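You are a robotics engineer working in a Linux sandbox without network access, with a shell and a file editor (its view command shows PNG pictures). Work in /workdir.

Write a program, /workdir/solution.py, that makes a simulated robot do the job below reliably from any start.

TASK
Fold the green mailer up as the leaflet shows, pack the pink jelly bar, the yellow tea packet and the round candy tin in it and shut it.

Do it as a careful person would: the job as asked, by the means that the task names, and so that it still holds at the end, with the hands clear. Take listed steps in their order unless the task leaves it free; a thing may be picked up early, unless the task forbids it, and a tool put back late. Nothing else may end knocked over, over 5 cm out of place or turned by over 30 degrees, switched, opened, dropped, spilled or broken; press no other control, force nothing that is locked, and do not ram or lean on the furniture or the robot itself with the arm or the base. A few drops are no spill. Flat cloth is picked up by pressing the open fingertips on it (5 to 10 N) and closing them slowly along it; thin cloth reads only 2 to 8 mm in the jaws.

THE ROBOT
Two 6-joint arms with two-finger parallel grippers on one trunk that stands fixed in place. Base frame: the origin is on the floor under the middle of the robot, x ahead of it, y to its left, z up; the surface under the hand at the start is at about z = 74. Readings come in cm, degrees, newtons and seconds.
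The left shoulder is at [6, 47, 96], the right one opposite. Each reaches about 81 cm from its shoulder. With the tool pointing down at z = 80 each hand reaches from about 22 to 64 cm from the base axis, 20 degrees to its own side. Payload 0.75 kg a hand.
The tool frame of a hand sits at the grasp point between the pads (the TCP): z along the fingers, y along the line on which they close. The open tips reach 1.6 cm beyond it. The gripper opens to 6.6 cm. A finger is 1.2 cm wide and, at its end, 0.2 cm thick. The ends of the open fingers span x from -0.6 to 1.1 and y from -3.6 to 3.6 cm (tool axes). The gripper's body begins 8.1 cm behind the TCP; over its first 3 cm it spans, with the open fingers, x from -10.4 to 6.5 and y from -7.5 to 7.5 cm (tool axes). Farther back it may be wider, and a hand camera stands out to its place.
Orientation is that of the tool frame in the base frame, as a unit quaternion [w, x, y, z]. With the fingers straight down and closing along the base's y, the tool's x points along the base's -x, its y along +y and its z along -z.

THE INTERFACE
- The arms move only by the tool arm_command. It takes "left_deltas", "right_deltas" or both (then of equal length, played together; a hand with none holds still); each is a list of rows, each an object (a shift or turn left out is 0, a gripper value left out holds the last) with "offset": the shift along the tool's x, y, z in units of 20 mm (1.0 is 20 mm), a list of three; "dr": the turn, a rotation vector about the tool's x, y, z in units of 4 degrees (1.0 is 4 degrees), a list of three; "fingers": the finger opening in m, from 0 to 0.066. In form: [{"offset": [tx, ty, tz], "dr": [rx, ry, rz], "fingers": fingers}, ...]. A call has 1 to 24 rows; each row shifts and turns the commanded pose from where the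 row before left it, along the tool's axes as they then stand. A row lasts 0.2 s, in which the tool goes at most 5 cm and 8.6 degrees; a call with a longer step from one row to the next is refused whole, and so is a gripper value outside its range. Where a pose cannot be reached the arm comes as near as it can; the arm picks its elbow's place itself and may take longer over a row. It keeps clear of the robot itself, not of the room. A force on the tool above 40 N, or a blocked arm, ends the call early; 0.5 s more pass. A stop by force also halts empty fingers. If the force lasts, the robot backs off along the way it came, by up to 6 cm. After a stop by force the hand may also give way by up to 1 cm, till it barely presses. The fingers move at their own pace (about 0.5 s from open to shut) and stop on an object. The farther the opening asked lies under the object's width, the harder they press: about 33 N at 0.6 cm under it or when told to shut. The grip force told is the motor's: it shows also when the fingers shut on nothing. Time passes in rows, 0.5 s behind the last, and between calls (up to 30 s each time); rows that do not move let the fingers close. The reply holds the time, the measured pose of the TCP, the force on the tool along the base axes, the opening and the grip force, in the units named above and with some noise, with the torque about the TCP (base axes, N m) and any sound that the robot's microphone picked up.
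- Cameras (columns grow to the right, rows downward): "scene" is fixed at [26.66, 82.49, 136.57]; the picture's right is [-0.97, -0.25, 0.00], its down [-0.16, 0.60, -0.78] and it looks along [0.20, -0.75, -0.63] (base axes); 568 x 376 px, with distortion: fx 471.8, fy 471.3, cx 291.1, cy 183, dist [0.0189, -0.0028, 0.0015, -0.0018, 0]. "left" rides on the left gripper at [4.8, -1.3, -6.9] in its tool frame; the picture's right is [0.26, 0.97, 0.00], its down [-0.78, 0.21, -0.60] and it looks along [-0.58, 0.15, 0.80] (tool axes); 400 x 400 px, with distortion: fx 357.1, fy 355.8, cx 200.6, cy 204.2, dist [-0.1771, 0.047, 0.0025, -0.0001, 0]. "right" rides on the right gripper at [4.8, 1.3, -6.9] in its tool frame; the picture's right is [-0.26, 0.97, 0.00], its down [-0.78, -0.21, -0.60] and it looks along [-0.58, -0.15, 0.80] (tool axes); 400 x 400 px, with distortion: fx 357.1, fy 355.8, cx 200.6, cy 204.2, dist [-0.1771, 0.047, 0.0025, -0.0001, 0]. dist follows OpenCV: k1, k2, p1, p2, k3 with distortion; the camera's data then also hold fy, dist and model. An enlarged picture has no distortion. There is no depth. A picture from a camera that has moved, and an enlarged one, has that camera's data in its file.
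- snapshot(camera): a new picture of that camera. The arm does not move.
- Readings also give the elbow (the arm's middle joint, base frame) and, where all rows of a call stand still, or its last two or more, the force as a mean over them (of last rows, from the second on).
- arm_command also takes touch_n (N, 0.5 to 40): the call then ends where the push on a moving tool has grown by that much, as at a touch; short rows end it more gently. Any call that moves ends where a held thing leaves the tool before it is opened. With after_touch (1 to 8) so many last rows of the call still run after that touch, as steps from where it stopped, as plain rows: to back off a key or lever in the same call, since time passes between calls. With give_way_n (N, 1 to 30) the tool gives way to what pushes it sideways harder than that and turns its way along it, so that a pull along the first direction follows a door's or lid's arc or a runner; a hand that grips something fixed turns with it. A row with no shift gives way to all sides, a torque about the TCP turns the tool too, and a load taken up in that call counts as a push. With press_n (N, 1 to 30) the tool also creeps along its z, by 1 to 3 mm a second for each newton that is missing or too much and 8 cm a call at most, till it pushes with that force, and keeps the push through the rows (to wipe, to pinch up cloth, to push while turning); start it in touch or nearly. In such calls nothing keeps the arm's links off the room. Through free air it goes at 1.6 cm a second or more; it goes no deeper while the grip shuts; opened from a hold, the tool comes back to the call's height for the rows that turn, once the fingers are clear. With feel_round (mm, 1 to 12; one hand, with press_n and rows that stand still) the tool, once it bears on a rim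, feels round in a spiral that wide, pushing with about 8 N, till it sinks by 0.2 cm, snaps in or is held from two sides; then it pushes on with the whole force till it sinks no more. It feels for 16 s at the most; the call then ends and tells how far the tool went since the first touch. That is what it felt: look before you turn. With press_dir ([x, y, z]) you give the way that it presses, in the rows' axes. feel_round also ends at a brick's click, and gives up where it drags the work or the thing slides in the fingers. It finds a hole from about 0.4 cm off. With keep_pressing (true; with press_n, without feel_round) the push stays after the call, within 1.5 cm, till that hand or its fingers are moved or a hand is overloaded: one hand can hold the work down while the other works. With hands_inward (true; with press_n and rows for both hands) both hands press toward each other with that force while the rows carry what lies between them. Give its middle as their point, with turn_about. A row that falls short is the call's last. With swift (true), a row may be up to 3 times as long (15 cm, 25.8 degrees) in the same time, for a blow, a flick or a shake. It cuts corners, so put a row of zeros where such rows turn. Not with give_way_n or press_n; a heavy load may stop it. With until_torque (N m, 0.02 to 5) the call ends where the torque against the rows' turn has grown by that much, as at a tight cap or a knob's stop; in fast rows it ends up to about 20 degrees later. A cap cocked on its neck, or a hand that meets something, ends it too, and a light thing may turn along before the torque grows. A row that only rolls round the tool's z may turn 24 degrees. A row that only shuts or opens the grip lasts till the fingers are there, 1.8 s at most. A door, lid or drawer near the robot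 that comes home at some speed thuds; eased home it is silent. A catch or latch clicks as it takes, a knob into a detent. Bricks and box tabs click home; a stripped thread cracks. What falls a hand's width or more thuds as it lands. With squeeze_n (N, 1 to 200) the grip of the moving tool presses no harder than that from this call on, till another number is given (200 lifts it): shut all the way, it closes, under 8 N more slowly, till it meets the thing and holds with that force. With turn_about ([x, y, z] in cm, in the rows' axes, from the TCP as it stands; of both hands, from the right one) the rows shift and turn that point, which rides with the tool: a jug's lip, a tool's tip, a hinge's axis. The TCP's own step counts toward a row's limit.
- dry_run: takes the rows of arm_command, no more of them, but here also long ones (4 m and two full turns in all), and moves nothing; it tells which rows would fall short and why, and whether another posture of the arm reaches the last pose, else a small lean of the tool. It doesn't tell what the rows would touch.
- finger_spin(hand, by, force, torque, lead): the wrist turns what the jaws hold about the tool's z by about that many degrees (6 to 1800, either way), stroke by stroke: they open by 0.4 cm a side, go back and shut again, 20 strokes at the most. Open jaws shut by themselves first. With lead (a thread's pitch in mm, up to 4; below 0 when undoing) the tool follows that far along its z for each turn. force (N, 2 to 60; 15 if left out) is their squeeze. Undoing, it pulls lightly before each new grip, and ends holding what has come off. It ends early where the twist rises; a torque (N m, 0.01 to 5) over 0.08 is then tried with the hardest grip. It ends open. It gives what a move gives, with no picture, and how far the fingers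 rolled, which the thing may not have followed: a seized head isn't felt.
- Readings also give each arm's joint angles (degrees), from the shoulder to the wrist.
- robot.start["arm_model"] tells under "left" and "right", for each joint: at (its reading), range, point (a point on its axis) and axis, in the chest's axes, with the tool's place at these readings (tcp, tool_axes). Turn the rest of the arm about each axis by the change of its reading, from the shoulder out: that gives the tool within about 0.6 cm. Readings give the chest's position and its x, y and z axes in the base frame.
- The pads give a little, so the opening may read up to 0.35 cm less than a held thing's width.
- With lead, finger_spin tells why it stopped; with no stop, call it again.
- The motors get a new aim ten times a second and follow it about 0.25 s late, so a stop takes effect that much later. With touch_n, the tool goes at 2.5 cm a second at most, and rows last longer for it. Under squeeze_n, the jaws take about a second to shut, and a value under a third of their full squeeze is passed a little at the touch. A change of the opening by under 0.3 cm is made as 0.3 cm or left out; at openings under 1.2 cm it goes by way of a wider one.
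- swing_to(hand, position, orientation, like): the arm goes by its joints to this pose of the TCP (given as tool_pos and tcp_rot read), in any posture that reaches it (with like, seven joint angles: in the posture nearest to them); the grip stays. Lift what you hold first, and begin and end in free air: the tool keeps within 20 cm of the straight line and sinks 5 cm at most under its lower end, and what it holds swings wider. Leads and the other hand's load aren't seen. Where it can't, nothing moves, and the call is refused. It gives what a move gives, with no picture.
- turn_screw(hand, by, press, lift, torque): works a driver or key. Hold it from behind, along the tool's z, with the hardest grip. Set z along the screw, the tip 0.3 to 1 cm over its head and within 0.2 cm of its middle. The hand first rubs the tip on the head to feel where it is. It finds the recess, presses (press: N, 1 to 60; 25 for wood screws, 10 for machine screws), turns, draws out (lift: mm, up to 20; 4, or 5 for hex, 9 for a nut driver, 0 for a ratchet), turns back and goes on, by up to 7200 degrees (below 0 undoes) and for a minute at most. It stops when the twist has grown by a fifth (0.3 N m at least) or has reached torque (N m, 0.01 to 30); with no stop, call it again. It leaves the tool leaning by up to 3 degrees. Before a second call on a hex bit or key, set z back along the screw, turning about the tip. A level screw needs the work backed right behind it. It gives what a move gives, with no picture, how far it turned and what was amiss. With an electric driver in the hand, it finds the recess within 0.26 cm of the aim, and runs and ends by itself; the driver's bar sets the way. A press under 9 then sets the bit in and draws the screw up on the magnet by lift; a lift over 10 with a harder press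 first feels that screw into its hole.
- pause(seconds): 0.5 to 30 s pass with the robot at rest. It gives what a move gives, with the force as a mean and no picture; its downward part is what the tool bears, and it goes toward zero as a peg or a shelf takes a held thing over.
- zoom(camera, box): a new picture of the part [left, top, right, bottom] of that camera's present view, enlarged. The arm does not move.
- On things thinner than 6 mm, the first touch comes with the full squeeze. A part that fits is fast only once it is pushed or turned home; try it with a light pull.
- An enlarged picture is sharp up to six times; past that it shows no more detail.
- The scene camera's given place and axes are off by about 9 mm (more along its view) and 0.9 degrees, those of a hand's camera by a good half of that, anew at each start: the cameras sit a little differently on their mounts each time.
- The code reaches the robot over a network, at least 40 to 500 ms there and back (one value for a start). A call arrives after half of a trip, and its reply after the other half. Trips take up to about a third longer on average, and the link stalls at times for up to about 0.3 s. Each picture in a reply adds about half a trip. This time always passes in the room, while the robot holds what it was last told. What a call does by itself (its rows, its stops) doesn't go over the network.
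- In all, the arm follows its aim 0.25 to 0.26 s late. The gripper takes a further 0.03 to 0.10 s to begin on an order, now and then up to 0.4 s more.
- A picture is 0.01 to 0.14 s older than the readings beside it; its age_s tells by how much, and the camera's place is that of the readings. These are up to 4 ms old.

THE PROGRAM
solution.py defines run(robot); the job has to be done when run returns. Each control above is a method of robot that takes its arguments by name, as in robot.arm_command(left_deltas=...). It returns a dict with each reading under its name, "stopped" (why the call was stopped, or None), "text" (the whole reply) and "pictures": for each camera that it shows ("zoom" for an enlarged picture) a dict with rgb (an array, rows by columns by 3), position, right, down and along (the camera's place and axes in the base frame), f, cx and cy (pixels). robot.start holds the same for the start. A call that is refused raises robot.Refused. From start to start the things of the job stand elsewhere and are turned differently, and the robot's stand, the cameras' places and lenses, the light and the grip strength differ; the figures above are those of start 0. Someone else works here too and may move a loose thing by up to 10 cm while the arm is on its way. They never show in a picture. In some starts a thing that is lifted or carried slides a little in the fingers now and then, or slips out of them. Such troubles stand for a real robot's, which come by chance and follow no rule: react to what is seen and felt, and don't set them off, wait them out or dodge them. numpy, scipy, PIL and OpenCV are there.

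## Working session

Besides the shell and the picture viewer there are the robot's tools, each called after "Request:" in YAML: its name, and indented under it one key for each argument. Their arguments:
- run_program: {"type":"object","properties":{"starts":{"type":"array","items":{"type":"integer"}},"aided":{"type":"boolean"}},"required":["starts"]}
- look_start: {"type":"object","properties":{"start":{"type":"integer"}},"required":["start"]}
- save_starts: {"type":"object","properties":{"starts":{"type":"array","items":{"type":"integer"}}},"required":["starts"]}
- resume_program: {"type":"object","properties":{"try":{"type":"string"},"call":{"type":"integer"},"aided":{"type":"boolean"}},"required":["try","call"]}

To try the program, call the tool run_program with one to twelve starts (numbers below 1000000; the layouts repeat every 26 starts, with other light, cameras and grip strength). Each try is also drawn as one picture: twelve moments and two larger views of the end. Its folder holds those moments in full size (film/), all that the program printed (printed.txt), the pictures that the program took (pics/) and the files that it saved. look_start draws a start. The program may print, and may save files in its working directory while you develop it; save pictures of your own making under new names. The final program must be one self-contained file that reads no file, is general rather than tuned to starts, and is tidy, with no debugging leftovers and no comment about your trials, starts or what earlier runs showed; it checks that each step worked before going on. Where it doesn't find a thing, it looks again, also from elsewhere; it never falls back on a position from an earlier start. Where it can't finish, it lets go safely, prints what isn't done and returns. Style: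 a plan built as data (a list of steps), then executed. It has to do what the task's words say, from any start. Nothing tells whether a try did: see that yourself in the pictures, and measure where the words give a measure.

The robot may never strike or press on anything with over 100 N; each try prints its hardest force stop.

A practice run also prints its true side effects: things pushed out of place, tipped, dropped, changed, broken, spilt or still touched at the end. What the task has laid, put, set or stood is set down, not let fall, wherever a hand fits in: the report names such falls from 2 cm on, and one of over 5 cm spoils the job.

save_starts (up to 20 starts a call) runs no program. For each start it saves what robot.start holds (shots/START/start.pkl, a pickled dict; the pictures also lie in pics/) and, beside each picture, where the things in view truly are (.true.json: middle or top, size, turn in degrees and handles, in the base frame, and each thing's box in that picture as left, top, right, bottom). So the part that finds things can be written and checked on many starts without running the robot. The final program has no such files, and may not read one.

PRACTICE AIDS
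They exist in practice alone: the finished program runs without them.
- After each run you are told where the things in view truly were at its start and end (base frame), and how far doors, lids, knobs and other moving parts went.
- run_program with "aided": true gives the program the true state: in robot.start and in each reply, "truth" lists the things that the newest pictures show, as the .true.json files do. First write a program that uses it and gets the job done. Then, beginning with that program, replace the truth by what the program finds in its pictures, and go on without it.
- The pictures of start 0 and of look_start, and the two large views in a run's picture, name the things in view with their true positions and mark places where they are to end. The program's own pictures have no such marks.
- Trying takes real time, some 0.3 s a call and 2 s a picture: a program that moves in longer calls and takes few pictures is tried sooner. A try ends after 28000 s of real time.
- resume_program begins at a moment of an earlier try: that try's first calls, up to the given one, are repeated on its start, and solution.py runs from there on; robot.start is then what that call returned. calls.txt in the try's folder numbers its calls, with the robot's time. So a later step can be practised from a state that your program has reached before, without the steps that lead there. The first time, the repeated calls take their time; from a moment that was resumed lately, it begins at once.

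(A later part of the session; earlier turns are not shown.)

```bash
cd /workdir; cat src/cell.py
```

```text
# A key is one pose of a hand in the mailer's frame: the place of a fingertip (finger -1 or 1; 0 is midway between
# them), the hand's roll and lean, the opening, and the force with which the tip pushes.
POINT, ROLL, LEAN, OPENING, FINGER, PUSH = slice(0, 3), 3, slice(4, 6), 6, 7, slice(8, 11)
OPEN = 6.6


def key(point, roll=0, lean=(0, 0), opening=0, finger=0, push=(0, 0, 0)):
    return np.array([*point, roll, *lean, opening, finger, *push], float)


def moved(k, shift=(0, 0, 0), push=(0, 0, 0), opening=None):
    return key(k[POINT] + shift, k[ROLL], k[LEAN], k[OPENING] if opening is None else opening, k[FINGER], push)


def mirror(k, side):
    return k * [1, side, 1, side, 1, side, 1, side, 1, side, 1]


def key_pose(k):
    R = tool_axes(k[ROLL], k[LEAN])
    return frame(R, k[POINT] - R @ (TIP + [0, k[FINGER] * k[OPENING] / 2, 0]))


def carried(k, T):
    """The key after a rigid motion."""
    axes = T[:3, :3] @ tool_axes(k[ROLL], k[LEAN])
    lean = np.degrees(np.arccos(min(-axes[2, 2], 1))) * unit(1e-9 - axes[:2, 2])
    rest = tool_axes(k[ROLL], lean).T @ axes
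    return key(apply(T, k[POINT]), k[ROLL] - np.degrees(np.arctan2(rest[1, 0], rest[0, 0])), lean,
               k[OPENING], k[FINGER], k[PUSH])


def turned(k, point, turn):
    """The key turned about a point by a rotation vector (degrees)."""
    R = rot(np.radians(turn))
    return carried(k, frame(R, point - R @ point))


def set_on(k, level, force=0):
    """The key raised or lowered till the fingers bear on this level."""
    lowest = apply(key_pose(k), np.vstack(hand_hulls("left", k[OPENING])[:2]))[:, 2].min()
    return moved(k, (0, 0, level - lowest), (0, 0, -force))


def between(a, b, step, turn):
    count = int(max(np.linalg.norm(b[POINT] - a[POINT]) / step, gap(key_pose(a), key_pose(b))[1] / turn,
                    abs(b[ROLL] - a[ROLL]) / turn, abs(b[OPENING] - a[OPENING]) / 1.6,
                    np.abs(b[PUSH] - a[PUSH]).max() / 6)) + 1
    return [a + (b - a) * (k + 1) / count for k in range(count)]


def standing(place):
    """The mailer's frame for a place on the table (x, y, heading)."""
    return frame(rz(np.radians(place[2])), (*place[:2], TABLE_Z))


def side_of(hand):
    return 1 if hand == "left" else -1


def other(hand):
    return HANDS[hand == "left"]


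class Cell:
    """Both arms, what is known of the things on the table, and moves among them."""

    HOME = {"left": frame(tool_axes(0), (24, 52, 96)), "right": frame(tool_axes(0), (28, -30, 100))}

    def __init__(self, robot):
        self.robot = robot
        self.arms = Arms(robot)
        self.box = np.eye(4)
        self.folds = dict.fromkeys(NAMES[1:], 0.0)
        self.things = {}
        self.keys = {hand: key((0, 0, 30)) for hand in HANDS}
        self.load = {}
        self.idle = set(HANDS)
        self.staying = set()
        self.holder = None
        self.table_x = self.leaflet_x = self.board = None

    def arm_points(self, hand):
        arm = self.arms[hand]
        elbow, wrist, pose = arm.kin.links(arm.q + arm.offset)
        forearm = np.linspace(wrist, elbow, 12)[:, None] + 4 * np.vstack([np.eye(3), -np.eye(3)])
        return np.vstack([apply(pose, hand_shape(hand, round(arm.opening))[2]), forearm.reshape(-1, 3)])

    def card_points(self):
        frames = panel_frames(self.folds, self.box)
        return np.vstack([apply(frames[name], points) for name, points in CARD_POINTS.items()])

    def obstacles(self, hand):
        return np.vstack([self.card_points(), self.arm_points(other(hand)), *self.things.values()])

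    def clearance(self, hand, pose, opening, cloud):
        planes, corners, _ = hand_shape(hand, round(2 * max(opening, self.arms[hand].width * (hand in self.load))) / 2)
        if hand in self.load:
            planes, corners = planes + [self.load[hand][0]], np.vstack([corners, self.load[hand][1]])
        local = apply(inverse(pose), cloud)
        local = local[(np.abs(local - [-2.5, 0, -9]) < [13, 11, 14]).all(axis=1)]
        x, _, z = apply(pose, corners).T
        gaps = [3.0, z.min() - TABLE_Z, (self.leaflet_x + 0.3 * (z - TABLE_Z) - x).min()]
        if len(local):
            gaps += [(local @ part[:, :3].T + part[:, 3]).max(axis=1).min() for part in planes]
        return min(gaps)

    def route(self, hand, goal, opening):
        """Joint paths through free air from where the hand is to a pose: away, across, and in."""
        arm, cloud = self.arms[hand], self.obstacles(hand)
        ends = [arm.q + arm.offset, arm.kin.solve(goal)]
        if not arm.allows(ends[1], opening):
            raise Trouble(f"the {hand} hand does not reach")
        openings = [arm.opening, opening]

        def stretch(a, b):
            fine = [arm.kin.pose(a + (b - a) * t) for t in np.linspace(0, 1, 5)]
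            count = int(4 * max(max(d / 3.8, t / 7.6) for d, t in map(gap, fine, fine[1:]))) + 1
            return list(np.linspace(a, b, count + 1)[1:])

        def free(a, b, widths, margins):
            count = 2 * len(stretch(a, b))
            for t in np.random.default_rng(0).permutation(count) + 1:
                q = a + (b - a) * t / count
                margin = margins[0] + (margins[1] - margins[0]) * t / count
                if any(not arm.allows(q, w) or self.clearance(hand, arm.kin.pose(q), w, cloud) < margin for w in widths):
                    return False
            return True

        gates = []
        for q, width in zip(ends, openings):
            pose = arm.kin.pose(q)
            near = min(self.clearance(hand, pose, width, cloud) - 0.3, 1.2)
            inward = unit((arm.kin.shoulder - pose[:3, 3]) * [1, 1, 0])
            shifts = [UP * up - pose[:3, 2] * back + inward * pull
                      for up, back, pull in product((0, 2.5, 6, 11, 17), (0, 3, 8), (0, 6))]
            tries = [(np.linalg.norm(s), arm.kin.solve(frame(pose[:3, :3], pose[:3, 3] + s))) for s in shifts]
            gates.append([(cost, gate) for cost, gate in tries
                          if arm.allows(gate, width) and free(q, gate, [width], (min(near, 0.3), 1.2))])
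        pairs = sorted(product(*gates), key=lambda pair: pair[0][0] + pair[1][0])
        for middle in ([], [arm.kin.solve(self.HOME[hand])]):
            for (_, first), (_, last) in pairs:
                stops = [first, *middle, last]
                if all(free(a, b, set(openings), (1.2, 1.2)) for a, b in zip(stops, stops[1:])):
                    away = stretch(ends[0], first) if first is not ends[0] else []
                    across = sum((stretch(a, b) for a, b in zip(stops, stops[1:])), [])
                    path = away + across + stretch(last, ends[1])
                    return [arm.kin.pose(q) for q in path], [openings[0]] * len(away) + [opening]
        raise Trouble(f"the {hand} hand finds no free way")

    def reach(self, hand, pose, opening):
        self.arms.settle(hand)
        path, openings = self.route(hand, pose, opening)
        self.arms.play({hand: path}, {hand: openings}, free=True)

    def travel(self, hand, k):
        self.idle.discard(hand)
        self.reach(hand, self.box @ key_pose(k), k[OPENING])
        self.keys[hand] = k

    def park(self, hand):
        self.reach(hand, self.HOME[hand], OPEN)
        self.idle.add(hand)

    def make_way(self, hand, poses, *clouds):
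        """Park the other hand if it is idle and near any of these poses or points."""
        if other(hand) in self.idle:
            own = np.vstack([*clouds, *(apply(pose, hand_shape(hand, OPEN)[2][::4]) for pose in poses)])
            if KDTree(self.arm_points(other(hand))).query(own, distance_upper_bound=5)[0].min() < 5:
                self.park(other(hand))

    def follow(self, hand, keys, step=1.5, turn=7.5, grip=None, rest=False, **options):
        """Move from the hand's last key through these, pushing as they say."""
        rows = []
        for k in keys:
            rows += between(self.keys[hand], k, step, turn)
            self.keys[hand] = k
        self.arms.play({hand: [self.box @ key_pose(k) for k in rows]},
                       {hand: [k[OPENING] for k in rows] if grip is None else grip},
                       {hand: [(apply(self.box, k[POINT]), self.box[:3, :3] @ k[PUSH]) for k in rows]}, rest, **options)

    def regrip(self, hand):
        """Note where a gripping hand truly is on the mailer."""
        k = self.keys[hand]
        self.keys[hand] = carried(k, inverse(self.box) @ self.arms[hand].true @ inverse(key_pose(k)))
        return self.keys[hand]

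    def play(self, moves):
        for hand, keys, options in moves:
            self.make_way(hand, [self.box @ key_pose(k) for k in keys])
            if options is None:
                self.travel(hand, keys[0])
            else:
                self.follow(hand, keys, **options)

    def margins(self, places, points):
        """For each place of the mailer (x, y, heading): how far these points of its frame keep from the robot's body,
        from the leaflet and from the board with its things."""
        turn = np.radians(places[:, 2:])
        x = places[:, :1] + np.cos(turn) * points[:, 0] - np.sin(turn) * points[:, 1]
        y = places[:, 1:2] + np.sin(turn) * points[:, 0] + np.cos(turn) * points[:, 1]
        height = points[:, 2]
        u, v = (np.abs(row[0] * x + row[1] * y + row[3]) for row in inverse(self.board)[:2])
        outside = np.maximum(u - BOARD[0] / 2, v - BOARD[1] / 2)
        return np.array([np.maximum(x - 18.4, height - 10.4), self.leaflet_x + 0.3 * height - x,
                         np.minimum(np.maximum(outside, height - 1), np.maximum(outside + 1.5, height - 2.8))]).min(axis=2)

    def card_room(self, places):
        frames = panel_frames(self.folds)
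        corners = np.vstack([apply(frames[name], np.insert(PANELS[name][3], 2, 0, axis=1)) for name in NAMES])
        return np.vstack([self.margins(places, corners) + [[0.9], [1], [-0.5]], places[:, 0] - self.table_x - 3])

    def hand_rooms(self, hand, moves, places):
        """For each place of the mailer: the room that this hand's moves have in its joints' ranges and among things.
        A fingertip may push only on the table, and not straight away from the shoulder, where it would dig in."""
        arm, keys = self.arms[hand], []
        for mover, stops, options in moves:
            for k in stops if mover == hand else ():
                keys += [k] if options is None or not keys else between(keys[-1], k, 6, 15)
        if not keys:
            return np.full((1, len(places)), 9.0)
        boxes, poses = np.array([standing(place) for place in places]), np.array([key_pose(k) for k in keys])
        q, spare = arm.kin.solve_all(boxes[:, None] @ poses)
        q = np.degrees(q - arm.offset)
        joints = np.array([(spare - 1) / 1.5, (68.5 - q[..., 1]) / 2, (170 - np.abs(q[..., [3, 5]]).max(axis=2)) / 5,
                           np.minimum(q[..., 4] - 8, 120 - q[..., 4]) / 3]).min(axis=2)
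        points = np.vstack([apply(pose, hand_shape(hand, round(k[OPENING]))[1]) for pose, k in zip(poses, keys)])
        rooms = [joints, self.margins(places, points[points[:, 2] < 14])]
        for k in keys:
            if k[PUSH].any():
                tip, push = boxes[:, :2] @ [*k[POINT], 1], boxes[:, :2, :2] @ k[PUSH][:2]
                outward = tip - arm.kin.shoulder[:2]
                digging = np.sum(push * outward, axis=1) / np.linalg.norm(outward, axis=1) / np.linalg.norm(k[PUSH])
                rooms += [tip[:, 0] - self.table_x + 1, 12 * (0.7 - digging)]
        return np.vstack(rooms)

    def room(self, moves, places=None):
        """The least room (cm) that these moves have where the mailer stands, or that they and the card would have
        at each of these places."""
        where = self.place()[None] if places is None else places
        rooms = np.vstack([self.hand_rooms(hand, moves, where) for hand in HANDS])
        return rooms.min() if places is None else np.vstack([rooms, self.card_room(places)]).min(axis=0)

    def place(self):
        return np.array([*self.box[:2, 3], np.degrees(np.arctan2(self.box[1, 0], self.box[0, 0]))])

    def slide(self, place):
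        """Press the flat blank with a fingertip of each hand and draw it to a place."""
        start = self.place()
        places = np.linspace(start, place, int(np.linalg.norm((place - start) / [1.2, 1.2, 4])) + 2)
        for step in places[1:-1]:
            x = apply(standing((0, 0, step[2])), np.vstack(list(CARD_POINTS.values())))[:, 0]
            step[0] = min(max(step[0], 17.5 - x.min()), self.leaflet_x + 0.3 - x.max())
        paths = {}
        for hand, side, lean in (("left", 1, 10), ("right", -1, 30)):
            arm = self.arms[hand]
            for x, y in ((0, 11), (3, 11), (8, 10), (0, 17), (15, 6)):
                k = set_on(key((0, 0, 0), 0, (5, side * lean)), CARD)
                points = np.array([apply(standing(step), (x, side * y, 0)) for step in places])
                points += 0.03 * (points - points[0])
                poses = [frame(p=point) @ key_pose(k) for point in points]
                if points[:, 0].min() > self.table_x + 1.5 and all(arm.allows(arm.kin.solve(pose), 0) for pose in poses):
                    paths[hand] = poses, points
                    break
            else:
                raise Trouble(f"the {hand} hand finds no place to draw the mailer by")
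        for hand, (poses, _) in paths.items():
            self.make_way(hand, poses[:1])
            self.idle.discard(hand)
            self.reach(hand, frame(p=2 * UP) @ poses[0], 0)
        hands = list(paths)

        def go(rows, forces):
            self.arms.play(rows, None, {hand: [(apply(pose, TIP), force) for pose, force in zip(rows[hand], forces[hand])]
                                        for hand in hands}, rest=False)

        go({hand: [frame(p=UP) @ paths[hand][0][0]] + [paths[hand][0][0]] * 4 for hand in hands},
           {hand: np.outer((0, 0, 5, 9, 9), -UP) for hand in hands})
        rows = {hand: paths[hand][0][1:] for hand in hands}
        pulls = {hand: [4 * unit(step + 1e-6) - 9 * UP for step in np.diff(paths[hand][1], axis=0)] for hand in hands}
        for _ in range(3):
            go(rows, pulls)
            misses = {hand: (apply(paths[hand][0][-1], TIP) - apply(self.arms[hand].true, TIP)) * [1, 1, 0] for hand in hands}
            if max(map(np.linalg.norm, misses.values())) < 0.4:
                break
            rows = {hand: [frame(p=misses[hand]) @ rows[hand][-1]] * 3 for hand in hands}
            pulls = {hand: pulls[hand][-1:] * 3 for hand in hands}
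        go({hand: [frame(p=up * UP) @ self.arms[hand].true for up in (0, 0, 1, 2)] for hand in hands},
           {hand: np.outer((6, 0, 0, 0), -UP) for hand in hands})
        self.box = standing(place)

    def drag(self, place, followed=False):
        """Draw the mailer to a place with the hand that grips it; the other hand may keep its place on it."""
        start = self.place()
        places = np.linspace(start, place, int(np.linalg.norm((place - start) / [1.5, 1.5, 5])) + 2)
        paths = {hand: [standing(step) @ key_pose(moved(self.keys[hand], 0.3 * UP)) for step in places]
                 + [standing(place) @ key_pose(moved(self.keys[hand], -0.1 * UP))]
                 for hand in (HANDS if followed else [self.holder])}
        self.make_way(self.holder, paths[self.holder], apply(standing(place) @ inverse(self.box), self.card_points()[::9]))
        self.arms.play(paths)
        self.box = self.arms[self.holder].true @ inverse(key_pose(self.keys[self.holder]))
        self.box = standing(self.place())

    def spot(self, moves, headings=range(-50, 61, 10), enough=1.5):
        """The mailer's present place if these moves have enough room there, else a better one near it; and the room."""
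        here = self.place()
        allowed = min(headings) - 4 < here[2] < max(headings) + 4
        if allowed and self.room(moves) >= enough:
            return here, self.room(moves)
        places = np.array(list(product(np.arange(26, 53, 2.0), np.arange(-6, 31, 3.0), headings)))
        rough = self.room([(hand, keys[-1:], None) for hand, keys, _ in moves], places)
        places = places[rough > min(rough.max(), 2) - 3]
        for _ in range(2):
            places = np.vstack([here, places]) if allowed else places
            effort, rooms = np.linalg.norm((places - here) / [1, 1, 4], axis=1), self.room(moves, places)
            if self.holder:
                rooms = np.minimum(rooms, self.card_room((places + here) / 2).min(axis=0) + 1.5)
            order = np.argsort(0.04 * effort + 0.4 * (effort > 0) - np.minimum(rooms, 2.2))
            best = places[order[0]], rooms[order[0]]
            places = (places[order[:4], None] + list(product((-1, 0, 1), (-1.5, 0, 1.5), (-4, 0, 4)))).reshape(-1, 3)
        return best
```

```bash
cd /workdir; cat src/motion.py src/look.py src/model.py
```

```text
class Trouble(Exception):
    """A step did not work and cannot be repeated."""


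class Stopped(Trouble):
    """A move was cut short."""


def off_body(hand, pose, opening, margin=0.0):
    x, _, z = apply(pose, hand_shape(hand, np.ceil(opening))[2]).T
    return not np.any((x < 17.8 + margin) & (z < 83.8 + margin))


class Arm:
    """Keeps track of one arm's commanded pose and aims past each joint's friction and sag."""

    def __init__(self, hand, start):
        self.hand = hand
        self.kin = Kinematics(hand, start)
        self.trim = np.zeros((2, 6))
        self.way = np.zeros(6)
        self.offset = np.zeros(6)
        self.read(start)
        self.aim = self.pose.copy()
        self.opening = 6.6
        self.goal = None
        self.unsure = True

    def read(self, reply):
        w, x, y, z = reply[self.hand + "_tcp_rot"]
        self.pose = frame(Rotation.from_quat([x, y, z, w]).as_matrix(), reply[self.hand + "_tool_pos"])
        self.q = self.kin.joints(reply[self.hand + "_joint angles"])
        solved = self.kin.solve(self.pose)
        if solved is not None and np.abs(solved - self.q).max() < np.radians(0.4):
            self.q = (self.q + 2 * solved) / 3
        self.width = reply[self.hand + "_gripper_width"]
        self.grip = reply[self.hand + "_gripper_force"]
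        self.force = np.array(reply[self.hand + "_force"])

    def lose(self):
        """After a stop the commanded pose is only roughly known."""
        self.aim, self.goal, self.unsure = self.kin.pose(self.q + self.lead(self.q, 0) / 2), None, True

    @property
    def true(self):
        return self.kin.pose(self.q + self.offset)

    def solve(self, pose):
        q = self.kin.solve(pose)
        return None if q is None else q - self.offset

    def allows(self, q, opening):
        """Whether the robot takes an aim for these true joint angles: in range and clear of its own body."""
        if q is None or np.any(np.abs(np.degrees(q - self.offset))[[1, 3, 4, 5]] > [69, 170, 120, 170]):
            return False
        return off_body(self.hand, self.kin.pose(q - self.offset), opening, 0.6)

    def lead(self, q, way):
        """How far the command must lie ahead of the joints for them to move this way (0: to rest)."""
        reach = np.hypot(*(self.kin.links(q)[1] - self.kin.shoulder)[:2])
        rising = np.radians([0.2, -0.15, 0.12, 0.2, 0.2, 0.2]) + self.trim[0]
        falling = np.radians([-0.18, -0.1 - 0.044 * reach, -0.7, -0.18, -0.33, -0.22]) + self.trim[1]
        return (rising + falling) / 2 + way * (rising - falling) / 2

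    def commands(self, last, path, rest):
        """Commanded poses that make the joints follow a path of joint angles."""
        aims = []
        for q in path:
            step = q - last
            moving = np.abs(step) > np.radians(0.03)
            self.way = np.where(moving, np.sign(step), self.way)
            last = np.where(moving, q, last)
            aims.append(self.kin.pose(q + self.lead(q, self.way)))
        if rest:
            aims += [aims[-1]] * 2 + [self.kin.pose(path[-1] + self.lead(path[-1], 0.4 * self.way))]
        return aims

    def learn(self, start, goal):
        """After a move through free air: take over part of what the joints have missed."""
        for j in np.flatnonzero(np.abs(self.q - start) > np.radians(0.15)):
            miss = np.clip(goal[j] - self.q[j], -0.006, 0.006)
            self.trim[0 if self.way[j] > 0 else 1, j] += 0.3 * miss
        self.trim = np.clip(self.trim, -0.01, 0.01)

    def row(self, aim, opening):
        shift = self.aim[:3, :3].T @ (aim[:3, 3] - self.aim[:3, 3])
        turn = np.degrees(rotvec(self.aim[:3, :3].T @ aim[:3, :3]))
        self.aim = aim
        return {"offset": (shift / 2).tolist(), "dr": (turn / 4).tolist(), "fingers": float(np.clip(opening, 0, 6.6)) / 100}


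class Arms:
    """Plays paths of tool poses, as the motors read them, on one or both arms."""

    def __init__(self, robot):
        self.robot = robot
        self.arm = {hand: Arm(hand, robot.start) for hand in HANDS}
        self.text = ""

    def __getitem__(self, hand):
        return self.arm[hand]

    def take(self, reply):
        for arm in self.arm.values():
            arm.read(reply)
        self.text += reply["text"]
        return reply

    def swing(self, hand, pose):
        """Go by the joints; this also sets the commanded pose to a known value."""
        x, y, z, w = Rotation.from_matrix(pose[:3, :3]).as_quat()
        arm = self.arm[hand]
        like = np.insert(np.degrees(arm.kin.solve(pose)) * arm.kin.sense, 2, 0.0)
        self.take(self.robot.swing_to(hand=hand, position=pose[:3, 3].tolist(), orientation=[w, x, y, z],
                                      like=like.tolist()))
        arm.aim, arm.goal, arm.unsure = pose.copy(), None, False

    def settle(self, hand):
        """In free air: where the hand is not where it was sent, set its commanded pose anew."""
        arm = self.arm[hand]
        if arm.unsure or arm.goal is not None and np.any(np.array(gap(arm.kin.pose(arm.goal), arm.pose)) > (0.8, 2.5)):
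            try:
                self.swing(hand, arm.kin.pose(arm.q + arm.lead(arm.q, 0)))
            except self.robot.Refused:
                arm.unsure = True
            arm.goal = arm.q

    def play(self, paths, openings=None, pushes=None, rest=True, free=False, **options):
        """Each path has one pose a row; openings (cm) are one value or one a row."""
        count = max(len(path) for path in paths.values())
        aims, grips, joints, before = {}, {}, {}, {}
        for hand, path in paths.items():
            arm = self.arm[hand]
            joints[hand] = [arm.solve(pose) for pose in list(path) + [path[-1]] * (count - len(path))]
            if any(q is None for q in joints[hand]):
                raise Trouble(f"the {hand} hand does not reach")
            for k, (point, force) in enumerate((pushes or {}).get(hand, [])):
                if np.any(force):
                    joints[hand][k] = joints[hand][k] + arm.kin.give(joints[hand][k] + arm.offset, point, force)
            joints[hand][len(path):] = [joints[hand][len(path) - 1]] * (count - len(path))
            before[hand] = arm.q if arm.goal is None else arm.goal
            arm.goal = joints[hand][-1]
            aims[hand] = arm.commands(before[hand], joints[hand], rest)
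            grip = list(np.atleast_1d((openings or {}).get(hand, arm.opening)))
            grips[hand] = grip + [grip[-1]] * (len(aims[hand]) - len(grip))
            if not all(off_body(hand, aim, width) for aim, width in zip(aims[hand], grips[hand])):
                arm.goal = None
                raise Trouble(f"the {hand} hand would meet the robot")
            arm.opening = grip[-1]
        rows = {hand: [] for hand in paths}
        for k in range(len(next(iter(aims.values())))):
            starts = {hand: self.arm[hand].aim for hand in paths}
            parts = int(max(max(d / 4.8, a / 8.3) for d, a in (gap(starts[h], aims[h][k]) for h in paths))) + 1
            for part in range(1, parts + 1):
                for hand in paths:
                    rows[hand].append(self.arm[hand].row(blend(starts[hand], aims[hand][k], part / parts), grips[hand][k]))
        total = len(next(iter(rows.values())))
        for chunk in np.array_split(np.arange(total), (total + 23) // 24):
            deltas = {hand + "_deltas": [rows[hand][k] for k in chunk] for hand in paths}
            reply = self.take(self.robot.arm_command(**deltas, **options))
            if reply["stopped"] or "out of reach" in reply["text"]:
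                slipped = "left the tool" in (reply["stopped"] or "")
                for hand in paths if slipped else HANDS:
                    self.arm[hand].lose()
                if slipped:
                    return reply
                raise Stopped(reply["stopped"] or "a hand fell short")
        if free:
            for hand in paths:
                self.arm[hand].learn(before[hand], joints[hand][-1])
        return reply


def line(A, B, step=3.0, turn=7.0):
    """Poses from A (left out) to B, at most step cm and turn degrees apart."""
    distance, angle = gap(A, B)
    count = int(max(distance / step, angle / turn)) + 1
    return [blend(A, B, (k + 1) / count) for k in range(count)]


def tool_axes(roll, lean=(0, 0)):
    """Fingers down with the hand's camera looking along the bearing roll (degrees); lean then moves
    the wrist over by so many degrees toward x and y."""
    return rot(np.radians([-lean[1], lean[0], 0])) @ rz(np.radians(roll)) @ np.diag([-1.0, 1.0, -1.0])


# Ways to look at a point, the best first: bearing, elevation and distance.
FROM_SIDE = {"left": [(-70, 48, 41), (-55, 52, 40), (-85, 56, 38), (-40, 60, 38), (-60, 70, 38), (-60, 42, 47)],
             "right": [(80, 48, 41), (65, 50, 42), (75, 42, 47), (95, 55, 38), (50, 58, 38), (60, 70, 38)]}
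FROM_ABOVE = [(bearing, elevation, distance) for elevation, distance in ((80, 42), (80, 35), (70, 38), (62, 40))
              for bearing in (30, 60, 0, 90)]


class Lookout(Cell):
    """A cell that finds things with the hands' cameras."""

    DIVIDE = 8.0

    def __init__(self, robot):
        super().__init__(robot)
        self.errors = {hand: np.zeros(12) for hand in HANDS}
        self.fingers = {}
        self.casts = {}

    def shot(self, hand):
        """A picture by the hand's camera, placed as well as the arm is known."""
        view = View(self.robot.snapshot(camera=hand)["pictures"][hand])
        view.hand, view.joints, view.mount = hand, self.arms[hand].q, inverse(self.arms[hand].pose) @ view.stated
        return self.placed(view)

    def placed(self, view):
        view.pose = camera_pose(self.arms[view.hand], view, self.errors[view.hand])
        if view.hand in self.fingers:
            view.hidden, view.cast = view.hidden | (self.fingers[view.hand] < 4), self.casts[view.hand]
        return view

    def tour(self, hand, count):
        """Poses on the hand's own side that see the flat blank, with joints as different as can be."""
        arm = self.arms[hand]
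        poses = np.array([aimed(hand, apply(self.box, (*target, 0)), *way) for target, *way in product(
            ((-2, 4 * side_of(hand)), (10, 0)), range(0, 360, 20), (45, 60, 80), (28, 40), (-100, -50, 0, 50, 100))])
        q, spare = arm.kin.solve_all(poses)
        x, y, z = (poses[:, :3, :3] @ hand_shape(hand, OPEN)[1].T + poses[:, :3, 3:]).transpose(1, 0, 2)
        rooms = [spare - 2, (z - 85).min(axis=1), (self.leaflet_x - 4 + 0.3 * (z - TABLE_Z) - x).min(axis=1),
                 (side_of(hand) * (y - self.DIVIDE) - 4).min(axis=1), x.min(axis=1) - 8, np.degrees(q[:, 4]) - 20,
                 (np.radians([65, 120, 115, 150]) - np.abs(q[:, [1, 3, 4, 5]])).min(axis=1)]
        fit = np.flatnonzero(np.min(rooms, axis=0) > 0)
        spread = q[fit] * [2, 2, 2, 1, 1.5, 0.7]
        chosen = [np.argmin(np.linalg.norm(spread - spread.mean(axis=0), axis=1))]
        while len(chosen) < count:
            chosen.append(np.argmax(np.linalg.norm(spread[:, None] - spread[chosen], axis=2).min(axis=1)))
        return poses[sorted(fit[chosen], key=lambda k: q[k, 5] + q[k, 3])]

    def calibrate(self):
        """Look at the flat blank from many poses to learn how each arm and its camera truly stand."""
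        views = []
        for poses in zip(*(self.tour(hand, 11) for hand in HANDS)):
            for hand, pose in zip(HANDS, poses):
                with suppress(Trouble):
                    self.reach(hand, pose, OPEN)
                    views.append(self.shot(hand))
        self.learn(views)
        return views

    def learn(self, views):
        for hand in HANDS:
            own = [view for view in views if view.hand == hand]
            if len(own) < 6:
                raise Trouble(f"the {hand} camera has too few views")
            self.fingers[hand] = find_fingers(own)
            self.casts[hand] = np.median([view.find_cast() for view in own], axis=0)
            self.errors[hand][6:] = find_mount(own[0], self.fingers[hand])
        sights = [(view, *sight) for view in views if (sight := sight_on_blank(self.placed(view), self.place()))]
        if len(sights) < 0.6 * len(views):
            raise Trouble("the flat mailer is not seen well")
        errors, place, misfit = fit_arms(self.arms, sights, self.fingers, self.errors, self.place())
        if np.percentile(misfit, 85) > 4:
            raise Trouble("the pictures of the flat mailer disagree")
        self.errors, self.box = errors, standing(place)
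        for hand in HANDS:
            self.arms[hand].offset = errors[hand][:6]
        for view in views:
            self.placed(view)

    def turn_to(self, hand, target, ways):
        """Bring a hand's camera to look at a point in the first of these ways that is free."""
        arm = self.arms[hand]
        for way in ways:
            pose = aimed(hand, target, *way)
            if arm.opening == OPEN and np.all(np.array(gap(arm.true, pose)) < (4, 3)):
                break
            if arm.allows(arm.kin.solve(pose), OPEN):
                with suppress(Trouble):
                    self.make_way(hand, [pose])
                    self.reach(hand, pose, OPEN)
                    break
        else:
            raise Trouble(f"the {hand} hand finds no place to look from")
        self.idle.add(hand)

    def look(self, *parts):
        """See with the free hands where the mailer stands and how it is folded; the named parts may have moved far."""
        seeing, before = [], self.box
        for hand in sorted(set(HANDS) - self.staying, key=lambda hand: (hand in self.idle, hand)):
            with suppress(Trouble):
                self.turn_to(hand, self.card_points().mean(axis=0), FROM_SIDE[hand])
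                seeing.append(hand)
        if not seeing:
            raise Trouble("no camera gets a view of the mailer")
        self.estimate([self.shot(hand) for hand in seeing], parts)
        for hand in self.staying:
            self.keys[hand] = carried(self.keys[hand], inverse(self.box) @ before)


# The mailer's frame: origin on the table under the middle of its floor, x toward the lid, y to the left.
CARD = 0.3


def mirrored(half):
    return half + [(x, -y) for x, y in reversed(half)]


def mailer_panels():
    """name -> (parent, a point of the crease, the direction away from it, outline) in the flat blank."""
    notch = [(-10.95 + np.cos(a), np.sin(a)) for a in np.linspace(np.pi / 2, 0.2, 5)]
    corner = [(23.9 + 2 * np.cos(a), 4.7 + 2 * np.sin(a)) for a in np.linspace(0, np.pi / 2, 6)]
    ear = [(5.35, 8.0), (10.55, 8.0), (10.4, 10.2), (8.95, 12.5), (5.75, 12.5), (5.35, 12.1)]
    wing = [(11.15, 7.2), (20.0, 7.2), (18.3, 11.85), (15.2, 11.85), (13.6, 10.85), (12.3, 9.7), (11.5, 8.5)]
    panels = {
        "floor": (None, (0, 0), (0, 0), mirrored([(5.15, 8.33), (-5.15, 8.33)])),
        "front": ("floor", (-5.15, 0), (-1, 0), mirrored([(-5.15, 8.0), (-10.95, 8.0)] + notch)),
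        "back": ("floor", (5.15, 0), (1, 0), mirrored([(10.95, 8.0), (5.15, 8.0)])),
        "lid": ("back", (10.95, 0), (1, 0), mirrored([(20.8, 7.2), (10.95, 7.2)])),
        "flap": ("lid", (20.8, 0), (1, 0), mirrored(corner + [(20.8, 6.7)])),
    }
    for side, s in (("left", 1), ("right", -1)):
        for name, parent, crease, outline in (
                ("front ear", "front", 8.0, [(-x, y) for x, y in ear]),
                ("back ear", "back", 8.0, ear),
                ("wing", "lid", 7.2, wing),
                ("outer", "floor", 8.33, [(-5.2, 8.33), (5.2, 8.33), (5.2, 14.13), (-5.2, 14.13)]),
                ("top", side + " outer", 14.13, [(-4.8, 14.13), (4.8, 14.13), (4.8, 14.79), (-4.8, 14.79)]),
                ("inner", side + " top", 14.79, [(-4.8, 14.79), (4.8, 14.79), (4.5, 20.44), (-4.5, 20.44)])):
            panels[f"{side} {name}"] = (parent, (0, s * crease), (0, s), [(x, s * y) for x, y in outline])
    return panels


PANELS = mailer_panels()
NAMES = list(PANELS)
SLOTS = [[(x, s * y) for x, y in ((-1.1, 7.44), (1.1, 7.44), (1.1, 7.92), (-1.1, 7.92))] for s in (1, -1)]
GRID, GRID_ORIGIN = 40, np.array([-12.0, -22.0])


def panel_chart():
    """The flat blank as a raster of panel numbers (-1: no card)."""
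    chart = np.full((44 * GRID, 40 * GRID), -1, np.int16)
    shapes = [(PANELS[name][3], k) for k, name in enumerate(NAMES)] + [(slot, -1) for slot in SLOTS]
    for outline, number in shapes:
        cv2.fillPoly(chart, [np.round((np.array(outline) - GRID_ORIGIN) * GRID).astype(np.int32)], number)
    return chart


CHART = panel_chart()


def panel_at(xy):
    x, y = (np.clip((xy[..., k] - GRID_ORIGIN[k]) * GRID + 0.5, 0, CHART.shape[1 - k] - 1).astype(int) for k in (0, 1))
    return CHART[y, x]


def edge_samples(spacing=0.35):
    """Points on the blank's cut edges: panel number, place, outward direction."""
    found = []
    for outline, number in [(PANELS[name][3], k) for k, name in enumerate(NAMES)] + [(slot, 0) for slot in SLOTS]:
        corners = np.array(outline)
        for a, b in zip(corners, np.roll(corners, -1, axis=0)):
            count = int(round(np.linalg.norm(b - a) / spacing))
            for t in (np.arange(count) + 0.5) / max(count, 1):
                point, normal = a + (b - a) * t, unit([b[1] - a[1], a[0] - b[0]])
                for outward in (normal, -normal):
                    if panel_at(point + 0.07 * outward) < 0 and panel_at(point - 0.07 * outward) == number:
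                        found.append([number, *point, *outward])
    found = np.array(found)
    return found[:, 0].astype(int), found[:, 1:3], found[:, 3:5]


EDGE_PANEL, EDGE_POINT, EDGE_OUT = edge_samples()


def panel_frames(folds, base=np.eye(4)):
    """For each panel, the transform from the flat blank to its place with these folds (degrees)."""
    frames = {"floor": base}
    for name, (parent, crease, away, _) in PANELS.items():
        if parent:
            R = rot(np.array([away[1], -away[0], 0.0]) * np.radians(folds.get(name, 0.0)))
            pivot = np.array([*crease, CARD / 2])
            frames[name] = frames[parent] @ frame(R, pivot - R @ pivot)
    return frames


def cast(frames, origin, rays):
    """For each ray: how far (in ray lengths) it goes before it meets card, and whether that is a green face."""
    T = np.array([frames[name] for name in NAMES])
    eye, way = np.einsum("pij,pi->pj", T[:, :3, :3], origin - T[:, :3, 3]), rays @ T[:, :3, :3]
    levels = np.where(eye[:, 2] > CARD / 2, *np.linspace((CARD, 0), (0, CARD), 4).T[..., None])
    t = (levels - eye[:, 2])[..., None] / np.where(np.abs(way[..., 2]) < 1e-6, 1e-6, way[..., 2])
    hit = (t > 0) & (panel_at(eye[:, None, :2] + t[..., None] * way[..., :2]) == np.arange(len(T))[:, None])
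    depth = np.where(hit, t, np.inf).min(axis=1)
    return depth.min(axis=0), np.isfinite(depth[0]) & (depth.argmin(axis=0) == 0)


def cuboid(x, y, z):
    return np.array([[a, b, c] for a in x for b in y for c in z], float)


ITEMS = {"jelly bar": (8.0, 3.4, 1.8), "tea packet": (6.6, 4.4, 1.8), "candy tin": (5.0, 5.0, 1.8)}
BOARD = (12.0, 25.0, 0.9)


def block(size):
    return cuboid(*np.outer(size[:2], (-0.5, 0.5)), (0, size[2]))


def slab(size):
    """Points on the top of a block."""
    return cuboid(*(np.linspace(-side / 2, side / 2, int(side / 0.7) + 2) for side in size[:2]), size[2:])


TIP = np.array([0.25, 0.0, 1.7])


def hand_hulls(hand, opening):
    """The gripper as convex parts (corner points in the tool's frame)."""
    half = opening / 2
    sections = [(TIP[2], (-0.35, 0.85), (0.0, 0.2)), (-3.6, (-2.3, 2.0), (0.4, 2.45)), (-5.3, (-2.9, 2.6), (0.55, 2.55)),
                (-7.0, (-1.9, 1.9), (0.6, 2.55))]
    finger = np.vstack([cuboid(x, (half + y[0], half + y[1]), [z]) for z, x, y in sections])
    side = -1.4 if hand == "left" else 1.4
    return [finger, finger * [1, -1, 1], cuboid((-2, 2), (-7.5, 7.5), (-6.9, -9.5)),
            cuboid((-3.6, 3.3), (-3, 3), (-8.3, -20)), cuboid((2, 6.5), (side - 1.2, side + 1.2), (-6.5, -8.8)),
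            np.vstack([cuboid([x], (-2.2, 2.2), [z]) for x, z in ((-10.2, -8.1), (-11.7, -10.6), (-7.5, -13), (-3.6, -12.5), (-6.3, -10))])]


def hull_planes(points):
    return np.unique(ConvexHull(points).equations.round(4), axis=0)


def wire(points, spacing=1.0):
    """Points along the edges of a convex body."""
    edges = {tuple(sorted(pair)) for face in ConvexHull(points).simplices for pair in combinations(face, 2)}
    return np.vstack([np.linspace(points[a], points[b], int(np.linalg.norm(points[a] - points[b]) / spacing) + 2)
                      for a, b in edges])


@lru_cache(None)
def hand_shape(hand, opening):
    """The gripper's parts as planes, its corners, and points on its edges."""
    hulls = hand_hulls(hand, opening)
    return [hull_planes(hull) for hull in hulls], np.vstack(hulls), np.vstack([wire(hull, 1.5) for hull in hulls])


def card_points(spacing=0.8):
    grid = np.stack(np.meshgrid(np.arange(-11, 26, spacing), np.arange(-21, 21, spacing)), axis=-1).reshape(-1, 2)
    flat = np.vstack([grid, EDGE_POINT[::2] - 0.1 * EDGE_OUT[::2]])
    return {name: np.insert(flat[panel_at(flat) == k], 2, CARD / 2, axis=1) for k, name in enumerate(NAMES)}


CARD_POINTS = card_points()
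```

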